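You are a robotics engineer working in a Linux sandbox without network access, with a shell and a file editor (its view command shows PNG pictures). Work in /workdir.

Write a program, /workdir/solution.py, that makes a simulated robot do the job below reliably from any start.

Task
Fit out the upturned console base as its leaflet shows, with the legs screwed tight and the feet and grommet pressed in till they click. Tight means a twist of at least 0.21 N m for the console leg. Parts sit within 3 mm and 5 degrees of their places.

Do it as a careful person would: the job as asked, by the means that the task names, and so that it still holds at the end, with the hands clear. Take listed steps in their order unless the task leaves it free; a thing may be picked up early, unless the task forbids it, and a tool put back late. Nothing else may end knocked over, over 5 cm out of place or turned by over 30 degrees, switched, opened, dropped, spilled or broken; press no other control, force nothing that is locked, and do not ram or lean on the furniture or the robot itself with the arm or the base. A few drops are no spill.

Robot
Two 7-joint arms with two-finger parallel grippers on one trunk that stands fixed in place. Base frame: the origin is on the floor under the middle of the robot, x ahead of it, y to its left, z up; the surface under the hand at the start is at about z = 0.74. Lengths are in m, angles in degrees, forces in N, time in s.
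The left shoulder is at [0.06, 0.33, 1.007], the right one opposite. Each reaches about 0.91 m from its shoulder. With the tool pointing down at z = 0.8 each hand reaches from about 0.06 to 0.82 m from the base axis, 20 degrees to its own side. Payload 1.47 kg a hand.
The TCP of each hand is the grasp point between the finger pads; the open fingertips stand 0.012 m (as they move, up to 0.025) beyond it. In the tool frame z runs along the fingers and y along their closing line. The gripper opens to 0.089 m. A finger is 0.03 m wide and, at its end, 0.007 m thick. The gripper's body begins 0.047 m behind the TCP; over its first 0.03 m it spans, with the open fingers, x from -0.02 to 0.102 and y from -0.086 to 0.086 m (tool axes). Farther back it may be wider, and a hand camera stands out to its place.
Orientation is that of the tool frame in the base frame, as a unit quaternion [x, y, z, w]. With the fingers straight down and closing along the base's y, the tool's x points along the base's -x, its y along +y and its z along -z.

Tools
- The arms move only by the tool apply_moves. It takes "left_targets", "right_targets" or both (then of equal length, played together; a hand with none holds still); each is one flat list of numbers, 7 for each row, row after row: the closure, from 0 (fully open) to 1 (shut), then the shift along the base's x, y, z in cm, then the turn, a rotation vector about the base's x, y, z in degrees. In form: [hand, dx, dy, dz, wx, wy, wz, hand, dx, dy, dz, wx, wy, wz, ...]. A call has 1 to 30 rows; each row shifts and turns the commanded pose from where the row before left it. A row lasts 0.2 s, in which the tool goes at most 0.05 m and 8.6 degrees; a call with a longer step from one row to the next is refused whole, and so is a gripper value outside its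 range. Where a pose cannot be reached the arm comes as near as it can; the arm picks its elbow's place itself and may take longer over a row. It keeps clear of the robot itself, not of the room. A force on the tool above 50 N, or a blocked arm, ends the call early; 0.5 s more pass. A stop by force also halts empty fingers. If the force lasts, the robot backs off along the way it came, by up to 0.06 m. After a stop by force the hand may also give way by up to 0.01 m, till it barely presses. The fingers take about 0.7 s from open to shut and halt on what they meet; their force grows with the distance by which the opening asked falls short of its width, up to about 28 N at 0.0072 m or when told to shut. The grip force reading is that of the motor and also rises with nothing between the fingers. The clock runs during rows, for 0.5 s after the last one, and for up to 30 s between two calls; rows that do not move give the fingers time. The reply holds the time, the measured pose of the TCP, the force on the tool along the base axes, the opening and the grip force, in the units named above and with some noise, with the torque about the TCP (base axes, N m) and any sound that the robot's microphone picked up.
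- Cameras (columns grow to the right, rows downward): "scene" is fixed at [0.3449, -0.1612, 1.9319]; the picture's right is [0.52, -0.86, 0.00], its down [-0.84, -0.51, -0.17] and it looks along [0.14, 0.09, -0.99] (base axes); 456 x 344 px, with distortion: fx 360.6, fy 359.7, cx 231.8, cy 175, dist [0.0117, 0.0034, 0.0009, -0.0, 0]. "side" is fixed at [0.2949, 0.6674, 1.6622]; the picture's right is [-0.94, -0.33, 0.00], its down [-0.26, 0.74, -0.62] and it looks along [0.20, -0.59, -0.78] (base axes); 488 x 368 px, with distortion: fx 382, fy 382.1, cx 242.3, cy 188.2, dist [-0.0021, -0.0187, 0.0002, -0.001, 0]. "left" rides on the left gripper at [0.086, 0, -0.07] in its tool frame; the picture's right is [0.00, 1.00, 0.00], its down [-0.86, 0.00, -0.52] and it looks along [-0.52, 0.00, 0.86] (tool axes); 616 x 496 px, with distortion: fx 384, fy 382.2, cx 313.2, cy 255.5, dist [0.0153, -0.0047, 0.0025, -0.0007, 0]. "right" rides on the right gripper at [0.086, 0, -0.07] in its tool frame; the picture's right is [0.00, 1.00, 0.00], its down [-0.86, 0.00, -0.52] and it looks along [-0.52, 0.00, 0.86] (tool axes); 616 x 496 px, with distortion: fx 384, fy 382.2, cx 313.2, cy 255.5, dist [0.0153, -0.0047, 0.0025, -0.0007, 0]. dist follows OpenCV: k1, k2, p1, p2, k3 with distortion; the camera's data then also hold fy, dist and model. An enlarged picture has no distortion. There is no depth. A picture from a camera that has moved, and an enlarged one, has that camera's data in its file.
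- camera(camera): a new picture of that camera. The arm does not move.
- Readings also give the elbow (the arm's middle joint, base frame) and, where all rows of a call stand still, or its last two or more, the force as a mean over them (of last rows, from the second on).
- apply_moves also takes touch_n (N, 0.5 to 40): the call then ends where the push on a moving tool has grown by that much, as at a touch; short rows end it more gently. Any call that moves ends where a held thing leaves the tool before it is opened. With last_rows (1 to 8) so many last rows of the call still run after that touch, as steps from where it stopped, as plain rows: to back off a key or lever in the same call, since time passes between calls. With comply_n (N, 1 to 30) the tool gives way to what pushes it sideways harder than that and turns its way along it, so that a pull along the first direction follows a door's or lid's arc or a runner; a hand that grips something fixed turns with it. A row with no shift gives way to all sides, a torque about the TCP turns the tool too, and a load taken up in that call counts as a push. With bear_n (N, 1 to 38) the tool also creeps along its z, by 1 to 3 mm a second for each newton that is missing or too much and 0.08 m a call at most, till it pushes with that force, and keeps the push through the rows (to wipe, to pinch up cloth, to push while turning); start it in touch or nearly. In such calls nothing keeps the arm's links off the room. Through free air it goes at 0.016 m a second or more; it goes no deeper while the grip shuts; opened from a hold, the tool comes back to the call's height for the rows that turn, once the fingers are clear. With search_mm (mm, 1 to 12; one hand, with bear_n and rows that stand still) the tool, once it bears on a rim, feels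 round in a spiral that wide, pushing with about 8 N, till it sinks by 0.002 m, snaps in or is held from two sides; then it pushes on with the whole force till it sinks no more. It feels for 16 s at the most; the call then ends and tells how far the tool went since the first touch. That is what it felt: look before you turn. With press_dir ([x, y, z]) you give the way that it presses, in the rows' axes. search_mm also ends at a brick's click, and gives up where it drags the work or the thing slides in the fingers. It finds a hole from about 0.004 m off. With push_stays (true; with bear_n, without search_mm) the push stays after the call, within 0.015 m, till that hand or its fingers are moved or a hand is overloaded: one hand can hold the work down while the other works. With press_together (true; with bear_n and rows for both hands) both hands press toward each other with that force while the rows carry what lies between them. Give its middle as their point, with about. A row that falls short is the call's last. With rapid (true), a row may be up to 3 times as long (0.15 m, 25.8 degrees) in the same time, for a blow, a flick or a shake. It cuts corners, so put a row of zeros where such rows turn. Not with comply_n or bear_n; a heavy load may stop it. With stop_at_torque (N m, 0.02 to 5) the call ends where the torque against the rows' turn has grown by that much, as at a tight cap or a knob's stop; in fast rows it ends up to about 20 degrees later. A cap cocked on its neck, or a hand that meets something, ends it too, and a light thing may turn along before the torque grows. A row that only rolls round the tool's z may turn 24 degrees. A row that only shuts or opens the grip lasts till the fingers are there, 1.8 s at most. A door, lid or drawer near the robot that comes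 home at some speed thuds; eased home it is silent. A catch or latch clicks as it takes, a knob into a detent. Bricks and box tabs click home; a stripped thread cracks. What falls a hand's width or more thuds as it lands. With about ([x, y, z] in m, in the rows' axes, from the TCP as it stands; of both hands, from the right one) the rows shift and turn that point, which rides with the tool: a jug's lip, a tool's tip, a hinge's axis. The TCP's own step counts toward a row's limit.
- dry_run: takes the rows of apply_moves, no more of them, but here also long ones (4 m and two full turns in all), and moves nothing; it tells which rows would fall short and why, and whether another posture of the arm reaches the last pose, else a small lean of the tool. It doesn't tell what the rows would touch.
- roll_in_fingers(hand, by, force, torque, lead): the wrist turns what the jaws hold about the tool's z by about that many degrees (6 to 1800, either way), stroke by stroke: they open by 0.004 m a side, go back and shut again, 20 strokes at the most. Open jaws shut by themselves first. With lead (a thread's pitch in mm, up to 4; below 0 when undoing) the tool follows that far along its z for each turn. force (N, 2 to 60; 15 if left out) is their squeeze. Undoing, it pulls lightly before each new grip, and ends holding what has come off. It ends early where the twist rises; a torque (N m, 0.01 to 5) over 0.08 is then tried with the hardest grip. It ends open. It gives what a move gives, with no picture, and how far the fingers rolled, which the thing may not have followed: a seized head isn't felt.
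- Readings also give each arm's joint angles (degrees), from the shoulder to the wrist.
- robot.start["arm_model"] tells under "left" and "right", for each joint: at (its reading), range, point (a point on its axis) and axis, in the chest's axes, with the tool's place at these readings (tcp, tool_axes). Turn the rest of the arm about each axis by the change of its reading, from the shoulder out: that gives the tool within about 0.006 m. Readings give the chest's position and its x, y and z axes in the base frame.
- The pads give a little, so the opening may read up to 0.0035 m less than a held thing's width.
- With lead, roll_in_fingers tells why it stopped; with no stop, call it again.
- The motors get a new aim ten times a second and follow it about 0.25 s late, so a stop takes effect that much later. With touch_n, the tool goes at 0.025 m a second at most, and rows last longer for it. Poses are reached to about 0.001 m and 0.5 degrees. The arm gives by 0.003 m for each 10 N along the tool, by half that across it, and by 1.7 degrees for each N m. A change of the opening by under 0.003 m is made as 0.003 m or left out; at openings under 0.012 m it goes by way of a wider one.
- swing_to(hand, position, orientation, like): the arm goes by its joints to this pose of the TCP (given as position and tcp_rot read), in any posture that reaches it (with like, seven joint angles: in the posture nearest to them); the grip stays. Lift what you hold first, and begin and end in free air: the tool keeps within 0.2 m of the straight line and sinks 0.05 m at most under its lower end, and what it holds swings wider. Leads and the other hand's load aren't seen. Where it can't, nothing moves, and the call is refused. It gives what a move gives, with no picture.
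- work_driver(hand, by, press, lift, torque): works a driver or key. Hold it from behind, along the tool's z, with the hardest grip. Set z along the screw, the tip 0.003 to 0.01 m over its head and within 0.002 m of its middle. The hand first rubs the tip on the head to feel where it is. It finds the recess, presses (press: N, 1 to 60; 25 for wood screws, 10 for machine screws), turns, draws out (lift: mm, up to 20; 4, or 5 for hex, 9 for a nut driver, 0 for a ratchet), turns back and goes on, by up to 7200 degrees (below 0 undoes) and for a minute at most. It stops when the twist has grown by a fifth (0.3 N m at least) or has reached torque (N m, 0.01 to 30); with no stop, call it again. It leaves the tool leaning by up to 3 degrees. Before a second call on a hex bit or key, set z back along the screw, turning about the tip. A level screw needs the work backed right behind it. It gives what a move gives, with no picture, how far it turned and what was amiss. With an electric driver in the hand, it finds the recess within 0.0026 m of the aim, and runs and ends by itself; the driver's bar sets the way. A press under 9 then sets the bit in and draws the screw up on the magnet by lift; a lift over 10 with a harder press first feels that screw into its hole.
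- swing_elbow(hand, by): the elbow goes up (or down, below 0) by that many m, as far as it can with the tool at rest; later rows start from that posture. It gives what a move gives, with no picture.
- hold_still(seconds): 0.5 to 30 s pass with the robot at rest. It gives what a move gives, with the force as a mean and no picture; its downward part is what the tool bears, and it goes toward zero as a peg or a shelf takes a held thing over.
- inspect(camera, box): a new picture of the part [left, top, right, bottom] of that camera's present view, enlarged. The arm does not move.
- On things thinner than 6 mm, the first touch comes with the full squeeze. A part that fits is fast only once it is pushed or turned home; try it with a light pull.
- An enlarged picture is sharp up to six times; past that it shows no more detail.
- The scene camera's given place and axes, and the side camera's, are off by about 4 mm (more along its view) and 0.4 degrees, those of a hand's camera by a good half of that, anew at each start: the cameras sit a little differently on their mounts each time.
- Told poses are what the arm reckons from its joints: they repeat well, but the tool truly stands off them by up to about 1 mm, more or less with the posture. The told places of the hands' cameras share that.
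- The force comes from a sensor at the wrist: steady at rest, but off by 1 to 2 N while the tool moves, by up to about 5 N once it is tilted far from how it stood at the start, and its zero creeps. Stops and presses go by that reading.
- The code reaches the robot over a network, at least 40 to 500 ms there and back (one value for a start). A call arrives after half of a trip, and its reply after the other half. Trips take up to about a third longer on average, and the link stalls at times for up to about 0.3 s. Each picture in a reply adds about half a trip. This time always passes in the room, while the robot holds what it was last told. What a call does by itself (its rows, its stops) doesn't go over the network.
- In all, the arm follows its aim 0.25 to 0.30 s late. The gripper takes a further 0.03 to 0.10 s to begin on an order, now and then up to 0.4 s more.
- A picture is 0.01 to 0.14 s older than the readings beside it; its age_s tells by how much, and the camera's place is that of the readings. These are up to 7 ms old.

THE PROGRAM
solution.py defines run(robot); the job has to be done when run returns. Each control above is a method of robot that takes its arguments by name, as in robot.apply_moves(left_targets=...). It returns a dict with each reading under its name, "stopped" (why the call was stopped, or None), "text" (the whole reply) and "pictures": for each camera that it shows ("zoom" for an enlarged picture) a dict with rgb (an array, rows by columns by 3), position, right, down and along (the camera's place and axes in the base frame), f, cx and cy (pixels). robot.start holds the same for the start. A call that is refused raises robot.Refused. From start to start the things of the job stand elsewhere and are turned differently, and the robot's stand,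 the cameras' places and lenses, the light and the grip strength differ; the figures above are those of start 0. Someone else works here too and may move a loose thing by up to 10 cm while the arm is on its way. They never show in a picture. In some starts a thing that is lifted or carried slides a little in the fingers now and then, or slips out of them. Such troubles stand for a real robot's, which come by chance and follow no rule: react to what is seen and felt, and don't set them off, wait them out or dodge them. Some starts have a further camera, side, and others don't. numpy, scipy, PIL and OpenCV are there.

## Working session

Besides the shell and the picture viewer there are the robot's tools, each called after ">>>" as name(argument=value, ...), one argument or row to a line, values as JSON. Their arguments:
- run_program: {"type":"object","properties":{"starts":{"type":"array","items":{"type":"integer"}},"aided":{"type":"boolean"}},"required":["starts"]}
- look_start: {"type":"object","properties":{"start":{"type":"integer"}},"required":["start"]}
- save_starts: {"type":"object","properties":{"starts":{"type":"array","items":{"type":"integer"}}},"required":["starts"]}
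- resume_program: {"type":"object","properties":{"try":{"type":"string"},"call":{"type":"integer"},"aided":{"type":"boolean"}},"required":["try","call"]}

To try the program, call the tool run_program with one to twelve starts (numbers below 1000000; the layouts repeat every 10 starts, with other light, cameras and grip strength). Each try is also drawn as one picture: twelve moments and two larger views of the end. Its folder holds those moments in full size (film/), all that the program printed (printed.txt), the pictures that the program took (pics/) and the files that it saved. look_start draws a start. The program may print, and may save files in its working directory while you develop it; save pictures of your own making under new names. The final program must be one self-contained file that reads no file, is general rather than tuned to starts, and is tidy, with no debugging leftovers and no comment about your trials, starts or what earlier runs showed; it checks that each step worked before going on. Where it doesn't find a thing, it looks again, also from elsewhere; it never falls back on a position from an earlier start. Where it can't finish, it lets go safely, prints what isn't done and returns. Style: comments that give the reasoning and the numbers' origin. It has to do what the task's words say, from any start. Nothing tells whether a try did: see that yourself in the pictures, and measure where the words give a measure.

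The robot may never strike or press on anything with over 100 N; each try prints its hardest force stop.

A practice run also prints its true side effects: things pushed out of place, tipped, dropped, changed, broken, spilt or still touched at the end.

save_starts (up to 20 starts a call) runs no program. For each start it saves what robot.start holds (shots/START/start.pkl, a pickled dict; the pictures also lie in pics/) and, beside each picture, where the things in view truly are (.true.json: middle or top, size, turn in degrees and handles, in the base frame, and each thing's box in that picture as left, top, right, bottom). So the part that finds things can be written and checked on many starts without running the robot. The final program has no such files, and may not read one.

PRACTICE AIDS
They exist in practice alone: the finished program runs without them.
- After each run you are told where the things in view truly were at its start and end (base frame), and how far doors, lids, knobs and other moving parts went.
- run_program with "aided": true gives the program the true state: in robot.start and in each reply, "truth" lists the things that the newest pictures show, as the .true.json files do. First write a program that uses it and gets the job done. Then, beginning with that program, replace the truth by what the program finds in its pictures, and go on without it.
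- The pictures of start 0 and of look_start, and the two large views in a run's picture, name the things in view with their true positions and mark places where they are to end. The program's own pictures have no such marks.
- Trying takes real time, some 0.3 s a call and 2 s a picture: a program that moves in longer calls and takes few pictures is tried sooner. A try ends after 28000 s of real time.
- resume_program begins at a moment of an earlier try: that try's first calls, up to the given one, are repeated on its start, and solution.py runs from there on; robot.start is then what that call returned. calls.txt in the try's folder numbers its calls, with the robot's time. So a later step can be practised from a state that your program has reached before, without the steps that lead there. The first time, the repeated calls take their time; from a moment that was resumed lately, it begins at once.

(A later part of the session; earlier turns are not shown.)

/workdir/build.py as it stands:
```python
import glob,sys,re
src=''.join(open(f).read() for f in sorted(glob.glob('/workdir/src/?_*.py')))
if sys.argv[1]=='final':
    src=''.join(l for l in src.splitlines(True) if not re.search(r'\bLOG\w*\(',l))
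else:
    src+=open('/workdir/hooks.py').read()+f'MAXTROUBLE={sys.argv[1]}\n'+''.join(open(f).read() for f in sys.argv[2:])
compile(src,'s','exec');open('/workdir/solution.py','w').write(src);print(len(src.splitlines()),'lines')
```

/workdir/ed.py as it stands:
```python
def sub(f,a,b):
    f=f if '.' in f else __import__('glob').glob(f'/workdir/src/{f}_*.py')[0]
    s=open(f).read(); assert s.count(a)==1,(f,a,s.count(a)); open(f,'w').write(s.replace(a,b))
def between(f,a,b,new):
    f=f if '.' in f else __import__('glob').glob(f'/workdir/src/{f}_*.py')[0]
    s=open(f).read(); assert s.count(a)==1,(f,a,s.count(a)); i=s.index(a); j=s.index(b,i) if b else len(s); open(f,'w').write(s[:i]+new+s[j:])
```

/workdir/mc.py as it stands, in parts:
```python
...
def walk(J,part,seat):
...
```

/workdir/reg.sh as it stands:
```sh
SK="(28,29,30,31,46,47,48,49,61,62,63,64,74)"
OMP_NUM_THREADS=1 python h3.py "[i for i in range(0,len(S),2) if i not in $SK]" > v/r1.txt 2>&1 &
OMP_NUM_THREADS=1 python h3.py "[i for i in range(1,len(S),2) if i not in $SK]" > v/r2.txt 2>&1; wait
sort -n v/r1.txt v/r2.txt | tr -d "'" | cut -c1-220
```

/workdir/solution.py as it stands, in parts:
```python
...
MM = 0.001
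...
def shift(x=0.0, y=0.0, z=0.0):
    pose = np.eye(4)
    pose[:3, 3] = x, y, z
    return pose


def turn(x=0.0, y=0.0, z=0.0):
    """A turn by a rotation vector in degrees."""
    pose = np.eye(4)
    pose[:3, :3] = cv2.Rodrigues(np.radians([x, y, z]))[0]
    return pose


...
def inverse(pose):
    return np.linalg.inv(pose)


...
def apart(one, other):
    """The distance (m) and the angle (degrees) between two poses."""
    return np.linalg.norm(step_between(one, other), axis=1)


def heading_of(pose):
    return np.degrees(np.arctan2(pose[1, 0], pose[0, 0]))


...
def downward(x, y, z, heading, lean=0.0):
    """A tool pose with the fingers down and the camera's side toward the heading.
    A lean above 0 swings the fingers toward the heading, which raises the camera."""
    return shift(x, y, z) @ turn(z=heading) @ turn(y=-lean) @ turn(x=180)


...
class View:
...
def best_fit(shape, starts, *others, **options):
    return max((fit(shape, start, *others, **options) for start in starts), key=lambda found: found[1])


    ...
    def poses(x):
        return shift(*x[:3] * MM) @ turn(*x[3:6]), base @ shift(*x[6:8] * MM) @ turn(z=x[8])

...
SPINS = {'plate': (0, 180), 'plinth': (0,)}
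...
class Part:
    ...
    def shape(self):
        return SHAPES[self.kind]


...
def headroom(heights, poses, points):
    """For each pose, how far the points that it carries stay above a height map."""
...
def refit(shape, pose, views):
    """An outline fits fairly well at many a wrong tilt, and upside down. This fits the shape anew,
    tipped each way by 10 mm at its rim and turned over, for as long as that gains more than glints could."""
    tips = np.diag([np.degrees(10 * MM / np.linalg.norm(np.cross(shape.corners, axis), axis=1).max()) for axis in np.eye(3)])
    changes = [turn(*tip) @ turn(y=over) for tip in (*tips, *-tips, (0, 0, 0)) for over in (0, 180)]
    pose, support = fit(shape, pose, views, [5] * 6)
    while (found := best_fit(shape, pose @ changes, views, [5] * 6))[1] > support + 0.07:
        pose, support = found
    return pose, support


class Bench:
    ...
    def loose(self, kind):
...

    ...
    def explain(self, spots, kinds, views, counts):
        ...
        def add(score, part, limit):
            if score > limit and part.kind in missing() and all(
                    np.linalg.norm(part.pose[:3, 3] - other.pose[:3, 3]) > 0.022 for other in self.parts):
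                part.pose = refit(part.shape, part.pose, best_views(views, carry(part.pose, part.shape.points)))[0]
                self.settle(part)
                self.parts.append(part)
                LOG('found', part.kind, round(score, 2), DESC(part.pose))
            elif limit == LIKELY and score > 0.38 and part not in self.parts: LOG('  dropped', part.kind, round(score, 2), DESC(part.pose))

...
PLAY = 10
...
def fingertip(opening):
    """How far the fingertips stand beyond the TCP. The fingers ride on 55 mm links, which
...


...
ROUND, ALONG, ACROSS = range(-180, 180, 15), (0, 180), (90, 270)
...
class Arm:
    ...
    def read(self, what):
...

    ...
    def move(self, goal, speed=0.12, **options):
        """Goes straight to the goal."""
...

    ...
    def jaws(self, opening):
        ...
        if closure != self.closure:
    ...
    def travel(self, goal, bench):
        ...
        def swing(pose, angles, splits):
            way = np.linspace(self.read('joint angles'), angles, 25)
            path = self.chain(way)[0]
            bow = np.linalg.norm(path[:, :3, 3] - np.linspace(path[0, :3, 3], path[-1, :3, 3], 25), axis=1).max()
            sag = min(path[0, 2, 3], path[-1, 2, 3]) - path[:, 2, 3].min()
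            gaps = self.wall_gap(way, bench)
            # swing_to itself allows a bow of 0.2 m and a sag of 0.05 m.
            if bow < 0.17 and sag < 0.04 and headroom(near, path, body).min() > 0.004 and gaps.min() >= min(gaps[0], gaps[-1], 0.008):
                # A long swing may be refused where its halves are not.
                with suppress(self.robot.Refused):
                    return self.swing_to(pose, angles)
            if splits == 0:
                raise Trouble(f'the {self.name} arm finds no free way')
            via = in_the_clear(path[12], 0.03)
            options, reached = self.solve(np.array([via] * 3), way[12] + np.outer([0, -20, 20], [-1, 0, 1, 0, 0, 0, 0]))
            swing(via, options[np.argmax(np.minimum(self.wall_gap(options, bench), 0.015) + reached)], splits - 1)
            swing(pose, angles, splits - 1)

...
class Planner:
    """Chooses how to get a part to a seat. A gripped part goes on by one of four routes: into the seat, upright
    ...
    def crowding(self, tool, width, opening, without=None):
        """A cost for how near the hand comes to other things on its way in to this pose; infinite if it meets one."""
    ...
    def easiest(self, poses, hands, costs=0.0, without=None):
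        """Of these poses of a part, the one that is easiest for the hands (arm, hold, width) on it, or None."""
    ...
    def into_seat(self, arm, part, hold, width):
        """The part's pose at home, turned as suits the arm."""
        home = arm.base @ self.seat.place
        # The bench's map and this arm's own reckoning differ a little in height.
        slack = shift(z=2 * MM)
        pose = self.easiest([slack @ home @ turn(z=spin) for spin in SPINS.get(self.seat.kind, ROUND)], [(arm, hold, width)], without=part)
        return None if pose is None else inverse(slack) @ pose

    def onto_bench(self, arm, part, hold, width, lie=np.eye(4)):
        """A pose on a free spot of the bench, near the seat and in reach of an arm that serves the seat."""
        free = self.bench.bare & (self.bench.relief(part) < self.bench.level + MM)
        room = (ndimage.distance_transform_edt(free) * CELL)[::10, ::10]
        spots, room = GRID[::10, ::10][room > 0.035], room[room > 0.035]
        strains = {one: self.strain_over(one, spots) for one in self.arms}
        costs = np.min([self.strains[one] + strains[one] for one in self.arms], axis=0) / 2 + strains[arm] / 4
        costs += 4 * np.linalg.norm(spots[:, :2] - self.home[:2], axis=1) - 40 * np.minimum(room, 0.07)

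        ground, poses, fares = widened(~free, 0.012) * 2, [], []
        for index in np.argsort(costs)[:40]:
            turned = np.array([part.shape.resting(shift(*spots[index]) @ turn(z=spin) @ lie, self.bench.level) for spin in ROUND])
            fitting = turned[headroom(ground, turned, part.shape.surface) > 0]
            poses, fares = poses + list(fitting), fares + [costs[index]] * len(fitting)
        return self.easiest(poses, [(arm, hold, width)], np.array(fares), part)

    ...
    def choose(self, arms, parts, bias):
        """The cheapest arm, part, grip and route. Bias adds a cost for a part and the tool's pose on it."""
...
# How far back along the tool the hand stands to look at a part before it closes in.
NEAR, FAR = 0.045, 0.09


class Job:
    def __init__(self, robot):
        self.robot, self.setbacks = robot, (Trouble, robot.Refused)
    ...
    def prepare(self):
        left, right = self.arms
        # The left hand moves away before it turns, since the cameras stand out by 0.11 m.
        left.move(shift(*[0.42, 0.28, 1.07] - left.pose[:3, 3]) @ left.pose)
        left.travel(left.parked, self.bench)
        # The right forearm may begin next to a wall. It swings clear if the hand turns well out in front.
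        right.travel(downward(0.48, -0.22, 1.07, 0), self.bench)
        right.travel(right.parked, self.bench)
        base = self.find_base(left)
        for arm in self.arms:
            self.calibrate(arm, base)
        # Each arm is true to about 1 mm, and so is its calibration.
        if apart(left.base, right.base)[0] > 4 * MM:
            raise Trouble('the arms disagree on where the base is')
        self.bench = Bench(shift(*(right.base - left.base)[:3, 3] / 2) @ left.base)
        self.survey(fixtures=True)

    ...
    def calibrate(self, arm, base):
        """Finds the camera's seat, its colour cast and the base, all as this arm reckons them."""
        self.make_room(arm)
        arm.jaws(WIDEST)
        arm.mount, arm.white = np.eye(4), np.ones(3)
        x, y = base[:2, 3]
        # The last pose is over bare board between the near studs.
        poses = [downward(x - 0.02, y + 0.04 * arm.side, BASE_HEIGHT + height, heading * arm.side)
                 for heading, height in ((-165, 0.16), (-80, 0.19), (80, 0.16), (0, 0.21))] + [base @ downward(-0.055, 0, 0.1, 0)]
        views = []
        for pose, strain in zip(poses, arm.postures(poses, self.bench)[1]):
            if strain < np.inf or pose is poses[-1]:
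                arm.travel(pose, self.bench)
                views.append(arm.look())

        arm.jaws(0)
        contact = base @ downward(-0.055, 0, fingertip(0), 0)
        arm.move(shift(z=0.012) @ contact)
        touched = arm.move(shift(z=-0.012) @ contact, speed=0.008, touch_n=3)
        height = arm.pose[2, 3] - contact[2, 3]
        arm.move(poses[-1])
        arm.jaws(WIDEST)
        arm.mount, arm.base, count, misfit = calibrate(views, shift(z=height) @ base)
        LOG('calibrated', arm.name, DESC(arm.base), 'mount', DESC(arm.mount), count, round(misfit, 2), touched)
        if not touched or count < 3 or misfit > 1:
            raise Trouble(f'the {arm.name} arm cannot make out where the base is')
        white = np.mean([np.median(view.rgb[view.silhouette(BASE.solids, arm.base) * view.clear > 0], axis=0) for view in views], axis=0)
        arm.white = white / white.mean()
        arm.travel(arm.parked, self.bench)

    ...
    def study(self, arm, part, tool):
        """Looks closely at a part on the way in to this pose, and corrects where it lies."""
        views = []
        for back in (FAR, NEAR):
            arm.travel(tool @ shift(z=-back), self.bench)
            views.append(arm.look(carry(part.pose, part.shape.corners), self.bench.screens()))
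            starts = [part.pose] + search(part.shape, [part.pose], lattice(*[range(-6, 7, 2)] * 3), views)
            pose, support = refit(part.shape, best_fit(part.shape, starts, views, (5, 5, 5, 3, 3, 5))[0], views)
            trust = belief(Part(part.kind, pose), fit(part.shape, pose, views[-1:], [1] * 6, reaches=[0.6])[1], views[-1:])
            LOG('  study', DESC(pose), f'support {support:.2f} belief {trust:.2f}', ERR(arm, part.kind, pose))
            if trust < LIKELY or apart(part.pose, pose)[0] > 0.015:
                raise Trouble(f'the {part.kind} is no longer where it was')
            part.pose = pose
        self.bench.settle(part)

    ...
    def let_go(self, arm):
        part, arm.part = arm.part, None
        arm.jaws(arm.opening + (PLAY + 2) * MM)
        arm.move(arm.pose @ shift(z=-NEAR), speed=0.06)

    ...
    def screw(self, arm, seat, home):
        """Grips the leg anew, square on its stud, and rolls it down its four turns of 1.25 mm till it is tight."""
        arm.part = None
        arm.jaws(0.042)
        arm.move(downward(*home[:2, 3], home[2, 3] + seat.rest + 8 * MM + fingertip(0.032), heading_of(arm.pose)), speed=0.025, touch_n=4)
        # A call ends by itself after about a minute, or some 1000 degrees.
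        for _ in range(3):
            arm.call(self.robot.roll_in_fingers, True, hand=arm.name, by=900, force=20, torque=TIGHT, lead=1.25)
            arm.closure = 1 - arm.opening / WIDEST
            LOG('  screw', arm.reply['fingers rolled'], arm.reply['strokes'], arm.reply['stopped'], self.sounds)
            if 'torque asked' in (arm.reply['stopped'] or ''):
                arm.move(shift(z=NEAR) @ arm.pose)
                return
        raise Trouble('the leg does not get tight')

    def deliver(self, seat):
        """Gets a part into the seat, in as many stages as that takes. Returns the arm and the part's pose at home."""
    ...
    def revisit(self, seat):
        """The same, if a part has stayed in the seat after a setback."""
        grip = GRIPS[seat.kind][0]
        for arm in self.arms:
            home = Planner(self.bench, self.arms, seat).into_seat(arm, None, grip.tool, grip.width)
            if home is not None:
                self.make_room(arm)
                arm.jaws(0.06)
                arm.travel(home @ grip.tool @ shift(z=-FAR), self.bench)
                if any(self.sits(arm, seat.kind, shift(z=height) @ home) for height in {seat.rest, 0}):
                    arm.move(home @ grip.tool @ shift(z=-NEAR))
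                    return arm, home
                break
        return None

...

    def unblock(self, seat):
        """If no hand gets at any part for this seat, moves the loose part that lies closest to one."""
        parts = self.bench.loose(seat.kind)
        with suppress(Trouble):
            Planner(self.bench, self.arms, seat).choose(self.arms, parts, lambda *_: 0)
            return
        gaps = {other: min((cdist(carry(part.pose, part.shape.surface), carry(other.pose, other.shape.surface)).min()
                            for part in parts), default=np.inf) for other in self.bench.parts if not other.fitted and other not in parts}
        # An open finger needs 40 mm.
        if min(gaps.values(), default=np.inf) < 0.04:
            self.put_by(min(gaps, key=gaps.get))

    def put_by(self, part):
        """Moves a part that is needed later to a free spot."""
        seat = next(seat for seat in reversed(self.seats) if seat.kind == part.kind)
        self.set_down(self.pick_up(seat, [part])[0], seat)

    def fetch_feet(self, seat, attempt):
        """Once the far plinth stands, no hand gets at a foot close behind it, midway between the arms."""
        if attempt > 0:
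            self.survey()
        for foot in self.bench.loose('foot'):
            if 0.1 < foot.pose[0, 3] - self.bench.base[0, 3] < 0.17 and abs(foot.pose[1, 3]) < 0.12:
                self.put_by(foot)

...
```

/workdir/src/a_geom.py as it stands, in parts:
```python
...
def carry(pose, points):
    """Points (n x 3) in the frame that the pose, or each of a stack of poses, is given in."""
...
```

>>> resume_program(
  try="029_start71",
  call=1343,
  aided=true,
)

```text
start 71: the program ran to its end; ended at 2247 s after 137 calls; force stops 0; side effects: none; picture: runs/030_start71/film.png
truly, at the start (base frame, m): leg plate middle [0.348, 0.201, 0.751], turned 55.0 degrees; leg plate middle [0.762, -0.243, 0.751], turned 132.0 degrees; leg plate middle [0.408, -0.114, 0.751], turned 36.0 degrees; leg plate middle [0.877, -0.39, 0.751], turned 136.0 degrees; plinth board middle [0.62, 0.316, 0.775], turned 180.0 degrees; plinth board middle [0.62, -0.556, 0.775], turned 0.0 degrees; console leg middle [0.613, 0.249, 0.768], turned -172.0 degrees; glide foot middle [0.391, 0.086, 0.751], turned 155.0 degrees; console leg middle [0.768, -0.14, 0.756], turned 117.0 degrees; glide foot middle [0.38, -0.247, 0.751], turned -48.0 degrees; console leg middle [0.44, 0.009, 0.756], turned -82.0 degrees; glide foot middle [0.735, 0.096, 0.751], turned -85.0 degrees; console leg middle [0.611, -0.408, 0.768], turned -26.0 degrees; glide foot middle [0.452, -0.398, 0.751], turned -142.0 degrees; cable grommet middle [0.745, -0.38, 0.754], turned -90.0 degrees; console base middle [0.585, -0.12, 0.773], turned -90.0 degrees
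truly, at the end (base frame, m): leg plate middle [0.63, -0.026, 0.773], turned 90.0 degrees; leg plate middle [0.54, -0.215, 0.773], turned 90.0 degrees; leg plate middle [0.63, -0.215, 0.773], turned 90.0 degrees; leg plate middle [0.539, -0.026, 0.773], turned 90.0 degrees; plinth board middle [0.62, 0.316, 0.775], turned 180.0 degrees; plinth board middle [0.62, -0.556, 0.775], turned 0.0 degrees; console leg middle [0.63, -0.215, 0.814], turned -78.0 degrees; glide foot middle [0.42, 0.133, 0.751], turned 158.0 degrees; console leg middle [0.63, -0.025, 0.814], turned 179.0 degrees; glide foot middle [0.338, -0.277, 0.751], turned -41.0 degrees; console leg middle [0.54, -0.026, 0.814], turned -150.0 degrees; glide foot middle [0.735, 0.096, 0.751], turned -85.0 degrees; console leg middle [0.54, -0.216, 0.814], turned 127.0 degrees; glide foot middle [0.452, -0.398, 0.751], turned -142.0 degrees; cable grommet middle [0.585, -0.12, 0.768], turned -67.0 degrees; console base middle [0.585, -0.12, 0.773], turned -90.0 degrees
near left leg: no leg is to be seen
True
```

>>> resume_program(
  try="029_start76",
  call=460,
  aided=true,
)

```text
start 76: the program ran to its end; ended at 824 s after 167 calls; force stops 0; side effects: none; picture: runs/031_start76/film.png
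truly, at the start (base frame, m): leg plate middle [0.447, 0.238, 0.751], turned 38.0 degrees; leg plate middle [0.819, -0.308, 0.751], turned 180.0 degrees; leg plate middle [0.756, 0.227, 0.751], turned 149.0 degrees; leg plate middle [0.51, -0.3, 0.755], turned -90.0 degrees; plinth board middle [0.526, 0.457, 0.771], turned 6.0 degrees; plinth board middle [0.62, -0.406, 0.775], turned 0.0 degrees; console leg middle [0.433, 0.061, 0.756], turned -19.0 degrees; glide foot middle [0.369, 0.223, 0.751], turned -161.0 degrees; console leg middle [0.514, -0.183, 0.768], turned -173.0 degrees; glide foot middle [0.412, -0.163, 0.751], turned -112.0 degrees; console leg middle [0.569, 0.231, 0.768], turned -95.0 degrees; glide foot middle [0.735, 0.317, 0.751], turned -177.0 degrees; console leg middle [0.63, -0.213, 0.768], turned -145.0 degrees; glide foot middle [0.342, -0.303, 0.751], turned 23.0 degrees; cable grommet middle [0.743, -0.179, 0.752], turned -139.0 degrees; console base middle [0.585, 0.03, 0.773], turned -90.0 degrees
truly, at the end (base frame, m): leg plate middle [0.54, 0.126, 0.773], turned 90.0 degrees; leg plate middle [0.63, 0.126, 0.773], turned 90.0 degrees; leg plate middle [0.54, -0.065, 0.773], turned 89.0 degrees; leg plate middle [0.63, -0.065, 0.773], turned -90.0 degrees; plinth board middle [0.526, 0.457, 0.771], turned 6.0 degrees; plinth board middle [0.62, -0.406, 0.775], turned 0.0 degrees; console leg middle [0.433, 0.061, 0.756], turned -19.0 degrees; glide foot middle [0.369, 0.223, 0.751], turned -161.0 degrees; console leg middle [0.514, -0.183, 0.768], turned -173.0 degrees; glide foot middle [0.412, -0.163, 0.751], turned -112.0 degrees; console leg middle [0.339, 0.119, 0.77], turned 16.0 degrees; glide foot middle [0.735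, 0.317, 0.751], turned -177.0 degrees; console leg middle [0.63, -0.213, 0.768], turned -145.0 degrees; glide foot middle [0.342, -0.303, 0.751], turned 23.0 degrees; cable grommet middle [0.585, 0.03, 0.768], turned -153.0 degrees
near left plate: no plate is in reach
True
```

>>> resume_program(
  try="029_start74",
  call=2028,
  aided=true,
)

```text
start 74: the program crashed; ended at 3608 s after 256 calls; force stops 0; side effects: none; picture: runs/032_start74/film.png
truly, at the start (base frame, m): leg plate middle [0.453, 0.181, 0.75], turned 98.0 degrees; leg plate middle [0.348, -0.338, 0.751], turned 2.0 degrees; leg plate middle [0.458, 0.302, 0.752], turned 63.0 degrees; leg plate middle [0.51, -0.35, 0.755], turned -90.0 degrees; plinth board middle [0.62, 0.416, 0.775], turned 180.0 degrees; plinth board middle [0.62, -0.456, 0.775], turned 0.0 degrees; console leg middle [0.605, 0.231, 0.768], turned -9.0 degrees; glide foot middle [0.405, 0.028, 0.751], turned -12.0 degrees; console leg middle [0.431, -0.243, 0.756], turned -108.0 degrees; glide foot middle [0.405, -0.097, 0.751], turned -170.0 degrees; console leg middle [0.661, 0.245, 0.768], turned 80.0 degrees; glide foot middle [0.749, 0.068, 0.751], turned 127.0 degrees; console leg middle [0.622, -0.199, 0.768], turned -84.0 degrees; glide foot middle [0.803, -0.339, 0.751], turned -4.0 degrees; cable grommet middle [0.74, -0.06, 0.751], turned -72.0 degrees; console base middle [0.585, -0.02, 0.773], turned -90.0 degrees
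truly, at the end (base frame, m): leg plate middle [0.54, -0.115, 0.773], turned 90.0 degrees; leg plate middle [0.54, 0.075, 0.773], turned 90.0 degrees; leg plate middle [0.631, 0.075, 0.774], turned 90.0 degrees; leg plate middle [0.63, -0.115, 0.773], turned -90.0 degrees; plinth board middle [0.529, -0.021, 0.801], turned -90.0 degrees; plinth board middle [0.642, -0.021, 0.797], turned 89.0 degrees; console leg middle [0.462, 0.403, 0.756], turned -152.0 degrees; glide foot middle [0.54, -0.115, 0.845], turned -41.0 degrees; console leg middle [0.54, -0.115, 0.814], turned -13.0 degrees; glide foot middle [0.405, -0.097, 0.751], turned -170.0 degrees; console leg middle [0.384, 0.374, 0.756], turned -22.0 degrees; glide foot middle [0.63, -0.116, 0.845], turned -161.0 degrees; console leg middle [0.63, -0.116, 0.814], turned -43.0 degrees; glide foot middle [0.624, -0.202, 0.761], turned -174.0 degrees; cable grommet middle [0.585, -0.02, 0.768], turned -53.0 degrees
near left foot: no foot is to be seen
near left foot: the foot is no longer where it was
near left foot: the foot is no longer where it was
near left foot: the foot is no longer where it was
Traceback (most recent call last):
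  File "solution.py", line 1495, in persist
    task(seat, attempt)
    ~~~~^^^^^^^^^^^^^^^
  File "solution.py", line 1512, in fill
    self.make_fast(seat, *self.deliver(seat))
                          ~~~~~~~~~~~~^^^^^^
  File "solution.py", line 1435, in deliver
    arm, width, route = self.pick_up(seat, self.bench.loose(seat.kind))
                        ~~~~~~~~~~~~^^^^^^^^^^^^^^^^^^^^^^^^^^^^^^^^^^^
  File "solution.py", line 1308, in pick_up
    self.study(arm, part, part.pose @ grip.tool)
    ~~~~~~~~~~^^^^^^^^^^^^^^^^^^^^^^^^^^^^^^^^^^
  File "solution.py", line 1235, in study
    raise Trouble(f'the {part.kind} is no longer where it was')
<run_path>.Trouble: the foot is no longer where it was

During handling of the above exception, another exception occurred:

Traceback (most recent call last):
  File "solution.py", line 1625, in run
    print(J.persist(J.fill, seat))
          ~~~~~~~~~^^^^^^^^^^^^^^
  File "solution.py", line 1499, in persist
    LOGTROUBLE(self, setback)
    ~~~~~~~~~~^^^^^^^^^^^^^^^
  File "solution.py", line 1605, in LOGTROUBLE
    if _S['troubles'] >= MAXTROUBLE: raise SystemError('too many troubles')
                                     ^^^^^^^^^^^^^^^^^^^^^^^^^^^^^^^^^^^^^^
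SystemError: too many troubles
```

>>> resume_program(
  try="029_start77",
  call=1105,
  aided=true,
)

```text
start 77: the program crashed; ended at 2921 s after 533 calls; force stops 0; side effects: pl leg0 is still touched; picture: runs/033_start77/film.png
truly, at the start (base frame, m): leg plate middle [0.436, 0.303, 0.751], turned -43.0 degrees; leg plate middle [0.51, -0.25, 0.755], turned -90.0 degrees; leg plate middle [0.44, 0.034, 0.751], turned 125.0 degrees; leg plate middle [0.417, -0.196, 0.751], turned 40.0 degrees; plinth board middle [0.62, 0.416, 0.775], turned 180.0 degrees; plinth board middle [0.62, -0.456, 0.775], turned 0.0 degrees; console leg middle [0.527, 0.233, 0.768], turned 152.0 degrees; glide foot middle [0.555, 0.156, 0.753], turned 94.0 degrees; console leg middle [0.427, -0.334, 0.756], turned 153.0 degrees; glide foot middle [0.783, -0.378, 0.751], turned -145.0 degrees; console leg middle [0.73, 0.316, 0.756], turned 2.0 degrees; glide foot middle [0.587, 0.31, 0.753], turned -90.0 degrees; console leg middle [0.623, -0.266, 0.768], turned 120.0 degrees; glide foot middle [0.84, -0.268, 0.751], turned 12.0 degrees; cable grommet middle [0.756, 0.127, 0.751], turned 36.0 degrees; console base middle [0.585, -0.02, 0.773], turned -90.0 degrees
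truly, at the end (base frame, m): leg plate middle [0.54, -0.114, 0.773], turned -90.0 degrees; leg plate middle [0.63, 0.076, 0.773], turned -90.0 degrees; leg plate middle [0.54, 0.076, 0.773], turned 90.0 degrees; leg plate middle [0.63, -0.115, 0.773], turned 91.0 degrees; plinth board middle [0.62, 0.416, 0.775], turned 180.0 degrees; plinth board middle [0.62, -0.456, 0.775], turned 0.0 degrees; console leg middle [0.176, 0.351, 0.756], turned 130.0 degrees; glide foot middle [0.555, 0.156, 0.753], turned 94.0 degrees; console leg middle [0.404, 0.041, 0.77], turned 125.0 degrees; glide foot middle [0.783, -0.378, 0.751], turned -145.0 degrees; console leg middle [0.63, -0.115, 0.814], turned -3.0 degrees; glide foot middle [0.587, 0.31, 0.753], turned -90.0 degrees; console leg middle [0.539, -0.026, 0.8], turned -134.0 degrees; glide foot middle [0.84, -0.268, 0.751], turned 12.0 degrees; cable grommet middle [0.585, -0.02, 0.768], turned 96.0 degrees
near left leg: no leg is to be seen
near left leg: something is in the way of the leg on the bench
near left leg: the leg does not get tight
near left leg: the leg is no longer where it was
Traceback (most recent call last):
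  File "solution.py", line 1495, in persist
    task(seat, attempt)
    ~~~~^^^^^^^^^^^^^^^
  File "solution.py", line 1512, in fill
    self.make_fast(seat, *self.deliver(seat))
                          ~~~~~~~~~~~~^^^^^^
  File "solution.py", line 1435, in deliver
    arm, width, route = self.pick_up(seat, self.bench.loose(seat.kind))
                        ~~~~~~~~~~~~^^^^^^^^^^^^^^^^^^^^^^^^^^^^^^^^^^^
  File "solution.py", line 1308, in pick_up
    self.study(arm, part, part.pose @ grip.tool)
    ~~~~~~~~~~^^^^^^^^^^^^^^^^^^^^^^^^^^^^^^^^^^
  File "solution.py", line 1235, in study
    raise Trouble(f'the {part.kind} is no longer where it was')
<run_path>.Trouble: the leg is no longer where it was

During handling of the above exception, another exception occurred:

Traceback (most recent call last):
  File "solution.py", line 1625, in run
    print(J.persist(J.fill, seat))
          ~~~~~~~~~^^^^^^^^^^^^^^
  File "solution.py", line 1499, in persist
    LOGTROUBLE(self, setback)
    ~~~~~~~~~~^^^^^^^^^^^^^^^
  File "solution.py", line 1605, in LOGTROUBLE
    if _S['troubles'] >= MAXTROUBLE: raise SystemError('too many troubles')
                                     ^^^^^^^^^^^^^^^^^^^^^^^^^^^^^^^^^^^^^^
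SystemError: too many troubles
```

```bash
cd /workdir && head -12 runs/032_start74/log.txt | cut -c1-190; head -2 runs/033_start77/log.txt | cut -c1-100
```

```text
3220s c2033 p340 TROUBLE no foot is to be seen < persist fill deliver pick_up choose
3227s c2039 p341 seat [-1.7 1.9 -0.1][-0. 0. 0.] support 0.29 err [ 0.1 187.1 -0.5] dt 0
3228s c2041 p342 seat [-2.2 1. 0. ][-0. 0. -0.] support 0.28 err [ 1. 187.7 1.2] dt 0
3304s c2105 p354 found foot 0.58 [455.5 410.8 764.5] h121.3 t127.6
3304s c2105 p354 dropped foot 0.52 [384.4 382.5 761.5] h72.4 t123.9
3304s c2105 p354 choose near left foot left [455.5 410.8 764.5] h121.3 t127.6 into_other_hand cost 8.7 w42/62 bite12 pitch120 lean8 slope0 h31 1
3304s c2105 p354 choose near left foot left [455.5 410.8 764.5] h121.3 t127.6 into_other_hand cost 7.8 w42/62 bite12 pitch120 lean8 slope0 h31 1
3344s c2114 p355 study [467.1 415.1 768.8] h119.7 t124.1 support 0.58 belief 0.41 err [ 62.1 512.1 17.8] dt 124
3344s c2114 p355 TROUBLE the foot is no longer where it was < persist fill deliver pick_up study
3359s c2124 p356 seat [-1.4 1.1 -0.1][-0. 0. 0.] support 0.27 err [ 0.2 188. -0.5] dt 0
3360s c2126 p357 seat [-2.2 1.3 -0.1][-0. 0. -0.] support 0.29 err [ 0.8 187.4 1.1] dt 0
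3435s c2190 p369 found foot 0.56 [453.6 412.1 760.5] h132.1 t130.4
1969s c1348 p220 TROUBLE no leg is to be seen < persist fill deliver pick_up choose
1978s c1354 p221 seat [-0.9 -1.1 -0. ][-0. 0. 0.] support 0.11 err [-88.6 91. -0.5] dt 0
```

```bash
cd /workdir && (OMP_NUM_THREADS=1 timeout 570 python c6.py runs/006_start{20,21,22,23,4} > v/o1.txt 2>&1 &  OMP_NUM_THREADS=1 timeout 570 python c6.py runs/006_start{25,6,27,8,29} > v/o2.txt 2>&1; wait; cat v/o1.txt v/o2.txt | tr '|' '\n' | grep -E "runs|!!!|MISS|drop|Err|[0-9][0-9]d| 0\.[45][0-9] ")
```

```text
runs/006_start20 15 time 1.1 24.7 wall -0.5332
 leg 0.58 3.0mm -4d 
runs/006_start21 15 time 1.0 12.1 wall -0.5327
 leg 0.65 4.3mm 0d !!! 
runs/006_start22 15 time 1.0 15.4 wall -0.5333
 leg 0.58 2.1mm 0d 
runs/006_start23 15 time 1.0 15.3 wall -0.5301
 leg 0.59 1.4mm 0d 
runs/006_start4 15 time 1.0 17.1 wall -0.5315
 foo 0.76 0.5mm 10d 
runs/006_start25 15 time 1.1 13.2 wall -0.5318
runs/006_start6 15 time 1.1 18.5 wall -0.5331
runs/006_start27 15 time 0.9 16.4 wall -0.5322
runs/006_start8 15 time 0.9 11.2 wall -0.5317
runs/006_start29 15 time 0.9 12.9 wall -0.533
```

```bash
cd /workdir && bash reg.sh
```

```text
13 72 137-160 22s [foot [0.397, -0.064, 0.751] t0: 1mm t11]
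32 74 29-40 17s [foot [0.803, -0.339, 0.751] t0: 6mm t35]
73 77 245-268 6s [leg [0.253, 0.649, 0.016] t90: MISSED]
```

```bash
cd /workdir && python - <<'E'
from ed import *
between('h','    def unblock','    def put_by','''    def unblock(self, seat):
        """If no hand gets at any part for this seat, moves the loose part that lies closest to one."""
        parts = self.bench.loose(seat.kind)
        try:
            Planner(self.bench, self.arms, seat).choose(self.arms, parts, lambda *_: 0)
        except Trouble:
            gaps = [(cdist(carry(part.pose, part.shape.surface), carry(other.pose, other.shape.surface)).min(), other)
                    for part in parts for other in self.bench.parts if not other.fitted and other not in parts]
            gap, other = min(gaps, key=lambda pair: pair[0], default=(np.inf, None))
            # An open finger needs less than 40 mm.
            if gap > 0.04:
                raise
            self.put_by(other)

''')
sub('h','''            pose, support = refit(part.shape, best_fit(part.shape, starts, views, (5, 5, 5, 3, 3, 5))[0], views)
''','''            pose = refit(part.shape, best_fit(part.shape, starts, views, (5, 5, 5, 3, 3, 5))[0], views)
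''')
sub('h',"f'support {support:.2f} belief {trust:.2f}'","f'belief {trust:.2f}'")
sub('d','''        pose, support = found
    return pose, support
''','''        pose, support = found
    return pose
''')
sub('d','carry(part.pose, part.shape.points)))[0]','carry(part.pose, part.shape.points)))')
s=open('src/a_geom.py').read()
open('src/a_geom.py','w').write('''"""Fits out the upturned console base in the leaflet's order: grommet, leg plates, legs, plinth boards, feet.

Each arm first calibrates its hand camera on the base, and both survey the bench. Patches of colour tell
where parts may lie; fitting the edges of their known shapes to the pictures tells how they lie. For each
seat a planner picks an arm, a part and a grip. A part that can't go in as it lies is first stood on the
bench or passed to the other hand. Each step is checked by sight, touch or sound, and after a setback
the robot frees its hands, surveys the bench anew and tries again.

Lengths are in metres unless marked as mm, angles in degrees, forces in newtons.
"""
'''+s)
E
python build.py final; python -m pyflakes solution.py 2>&1 | head; awk 'length>128{print FILENAME":"FNR": "length}' solution.py | wc -l; awk 'length>128{print FNR": "$0}' solution.py; python - <<'E'
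import ast,collections
t=ast.parse(open('/workdir/solution.py').read())
for f in ast.walk(t):
    if isinstance(f,ast.FunctionDef):
        st={n.id for n in ast.walk(f) if isinstance(n,ast.Name) and isinstance(n.ctx,ast.Store)}|{a.arg for a in f.args.args};ld={n.id for n in ast.walk(f) if isinstance(n,ast.Name) and isinstance(n.ctx,ast.Load)}
        if st-ld-{'_','self'}: print(f.name,st-ld-{'_','self'})
import re
s=open('/workdir/solution.py').read();c=collections.Counter(re.findall(r'\w+',s))
print([n.name for n in ast.walk(t) if isinstance(n,(ast.FunctionDef,ast.alias)) and c[n.name]<2],[w for w in c if w.isupper() and len(w)>2 and c[w]<2])
E
```

```text
1547 lines
python3.13: No module named pyflakes
12
934:             if bow < 0.17 and sag < 0.04 and headroom(near, path, body).min() > 0.004 and gaps.min() >= min(gaps[0], gaps[-1], 0.008):
986:         return ' '.join(['far'] * int(x > 0) + ['near'] * int(x < 0) + ['left'] * int(y > 0) + ['right'] * int(y < 0) + [self.kind])
1035:             cost = costs[index] + sum(self.crowding(poses[index] @ hold, width, width + PLAY, without) for _, hold, width in hands)
1045:         pose = self.easiest([slack @ home @ turn(z=spin) for spin in SPINS.get(self.seat.kind, ROUND)], [(arm, hold, width)], without=part)
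1059:             turned = np.array([part.shape.resting(shift(*spots[index]) @ turn(z=spin) @ lie, self.bench.level) for spin in ROUND])
1187:                  for heading, height in ((-165, 0.16), (-80, 0.19), (80, 0.16), (0, 0.21))] + [base @ downward(-0.055, 0, 0.1, 0)]
1204:         white = np.mean([np.median(view.rgb[view.silhouette(BASE.solids, arm.base) * view.clear > 0], axis=0) for view in views], axis=0)
1211:         for spots in ([(0.46, 0.12, 0), (0.55, 0.12, 12), (0.66, 0.12, 25), (0.66, 0.34, 25), (0.55, 0.34, 12), (0.46, 0.34, 0)],
1212:                       [(0.36, 0.28, 0), (0.36, 0.06, 0), (0.52, 0.02, 10), (0.68, 0.02, 30), (0.72, 0.24, 32), (0.52, 0.23, 10)]):
1297:             return -20 * on_base - 2 * abs(part.pose[1, 3]) + 2 * sum(np.abs(tool - pose).max() < 0.3 and apart(tool, pose)[0] < 0.02 for pose in earlier)
1383:         """Presses ever harder till the click: first in the grip, then, as that slides from about 20 N on, with the fingertips."""
1416:         arm.move(downward(*home[:2, 3], home[2, 3] + seat.rest + 8 * MM + fingertip(0.032), heading_of(arm.pose)), speed=0.025, touch_n=4)
let_go {'part'}
fetch_feet {'seat'}
['run', 'numpy', '__str__'] ['INTER_LINEAR', 'MORPH_ELLIPSE', 'RETR_EXTERNAL', 'CHAIN_APPROX_SIMPLE', 'TCP']
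```

```bash
cd /workdir && python - <<'E'
from ed import *
sub('f','''            # swing_to itself allows a bow of 0.2 m and a sag of 0.05 m.
            if bow < 0.17 and sag < 0.04 and headroom(near, path, body).min() > 0.004 and gaps.min() >= min(gaps[0], gaps[-1], 0.008):''','''            free = headroom(near, path, body).min() > 0.004 and gaps.min() >= min(gaps[0], gaps[-1], 0.008)
            # swing_to itself allows a bow of 0.2 m and a sag of 0.05 m.
            if free and bow < 0.17 and sag < 0.04:''')
sub('g','''        return ' '.join(['far'] * int(x > 0) + ['near'] * int(x < 0) + ['left'] * int(y > 0) + ['right'] * int(y < 0) + [self.kind])''',
'''        words = {'far': x > 0, 'near': x < 0, 'left': y > 0, 'right': y < 0, self.kind: True}
        return ' '.join(word for word, applies in words.items() if applies)''')
sub('g','''            cost = costs[index] + sum(self.crowding(poses[index] @ hold, width, width + PLAY, without) for _, hold, width in hands)''',
'''            cost = costs[index] + sum(self.crowding(poses[index] @ hold, width, width + PLAY, without)
                                      for _, hold, width in hands)''')
between('g','        home = arm.base @ self.seat.place\n','    def onto_bench','''        # The bench's map and this arm's own reckoning differ a little in height.
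        lift = shift(z=2 * MM)
        homes = [lift @ arm.base @ self.seat.place @ turn(z=spin) for spin in SPINS.get(self.seat.kind, ROUND)]
        pose = self.easiest(homes, [(arm, hold, width)], without=part)
        return None if pose is None else inverse(lift) @ pose

''')
sub('g','''self.bench.level) for spin in ROUND])''','''self.bench.level)
                               for spin in ROUND])''')
sub('h','''        # The last pose is over bare board between the near studs.
''','')
sub('h','''(0, 0.21))] + [base @ downward(-0.055, 0, 0.1, 0)]
''','''(0, 0.21))]
        # The last pose is over bare board between the near studs, where the fingers then feel its height.
        poses.append(base @ downward(-0.055, 0, 0.1, 0))
''')
sub('h','''* view.clear > 0], axis=0) for view in views], axis=0)''','''* view.clear > 0], axis=0)
                         for view in views], axis=0)''')
between('h','        for spots in ([(0.46','            for arm in self.arms:\n                self.make_room','        for spots in LOOKOUTS:\n')
sub('h','''NEAR, FAR = 0.045, 0.09
''','''NEAR, FAR = 0.045, 0.09
# Two rounds of places (x, distance to the arm's side of the base, lean) from which overlapping views cover the bench.
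LOOKOUTS = ([(0.46, 0.12, 0), (0.55, 0.12, 12), (0.66, 0.12, 25), (0.66, 0.34, 25), (0.55, 0.34, 12), (0.46, 0.34, 0)],
            [(0.36, 0.28, 0), (0.36, 0.06, 0), (0.52, 0.02, 10), (0.68, 0.02, 30), (0.72, 0.24, 32), (0.52, 0.23, 10)])
''')
sub('h','''            return -20 * on_base - 2 * abs(part.pose[1, 3]) + 2 * sum(np.abs(tool - pose).max() < 0.3 and apart(tool, pose)[0] < 0.02 for pose in earlier)''',
'''            repeats = sum(np.abs(tool - pose).max() < 0.3 and apart(tool, pose)[0] < 0.02 for pose in earlier)
            return -20 * on_base - 2 * abs(part.pose[1, 3]) + 2 * repeats''')
sub('h','''"""Presses ever harder till the click: first in the grip, then, as that slides from about 20 N on, with the fingertips."""''',
'''"""Presses ever harder till the click: first in the grip, then, as that
        slides from about 20 N on, with the fingertips."""''')
sub('h','''        arm.move(downward(*home[:2, 3], home[2, 3] + seat.rest + 8 * MM + fingertip(0.032), heading_of(arm.pose)), speed=0.025, touch_n=4)''',
'''        height = home[2, 3] + seat.rest + 8 * MM + fingertip(0.032)
        arm.move(downward(*home[:2, 3], height, heading_of(arm.pose)), speed=0.025, touch_n=4)''')
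sub('h','''        part, arm.part = arm.part, None
        arm.jaws(arm.opening''','''        arm.part = None
        arm.jaws(arm.opening''')
sub('h','def fetch_feet(self, seat, attempt):','def fetch_feet(self, _, attempt):')
sub('h','''"""The same, if a part has stayed in the seat after a setback."""''','''"""Looks whether a part has stayed in the seat after a setback. If so, returns the same as deliver."""''')
E
python build.py final; awk 'length>128{print FNR": "$0}' solution.py; grep -n "LOG\|DESC\|ERR(\|OFF(" solution.py; cp solution.py final_v1.py
```

```text
1558 lines
```

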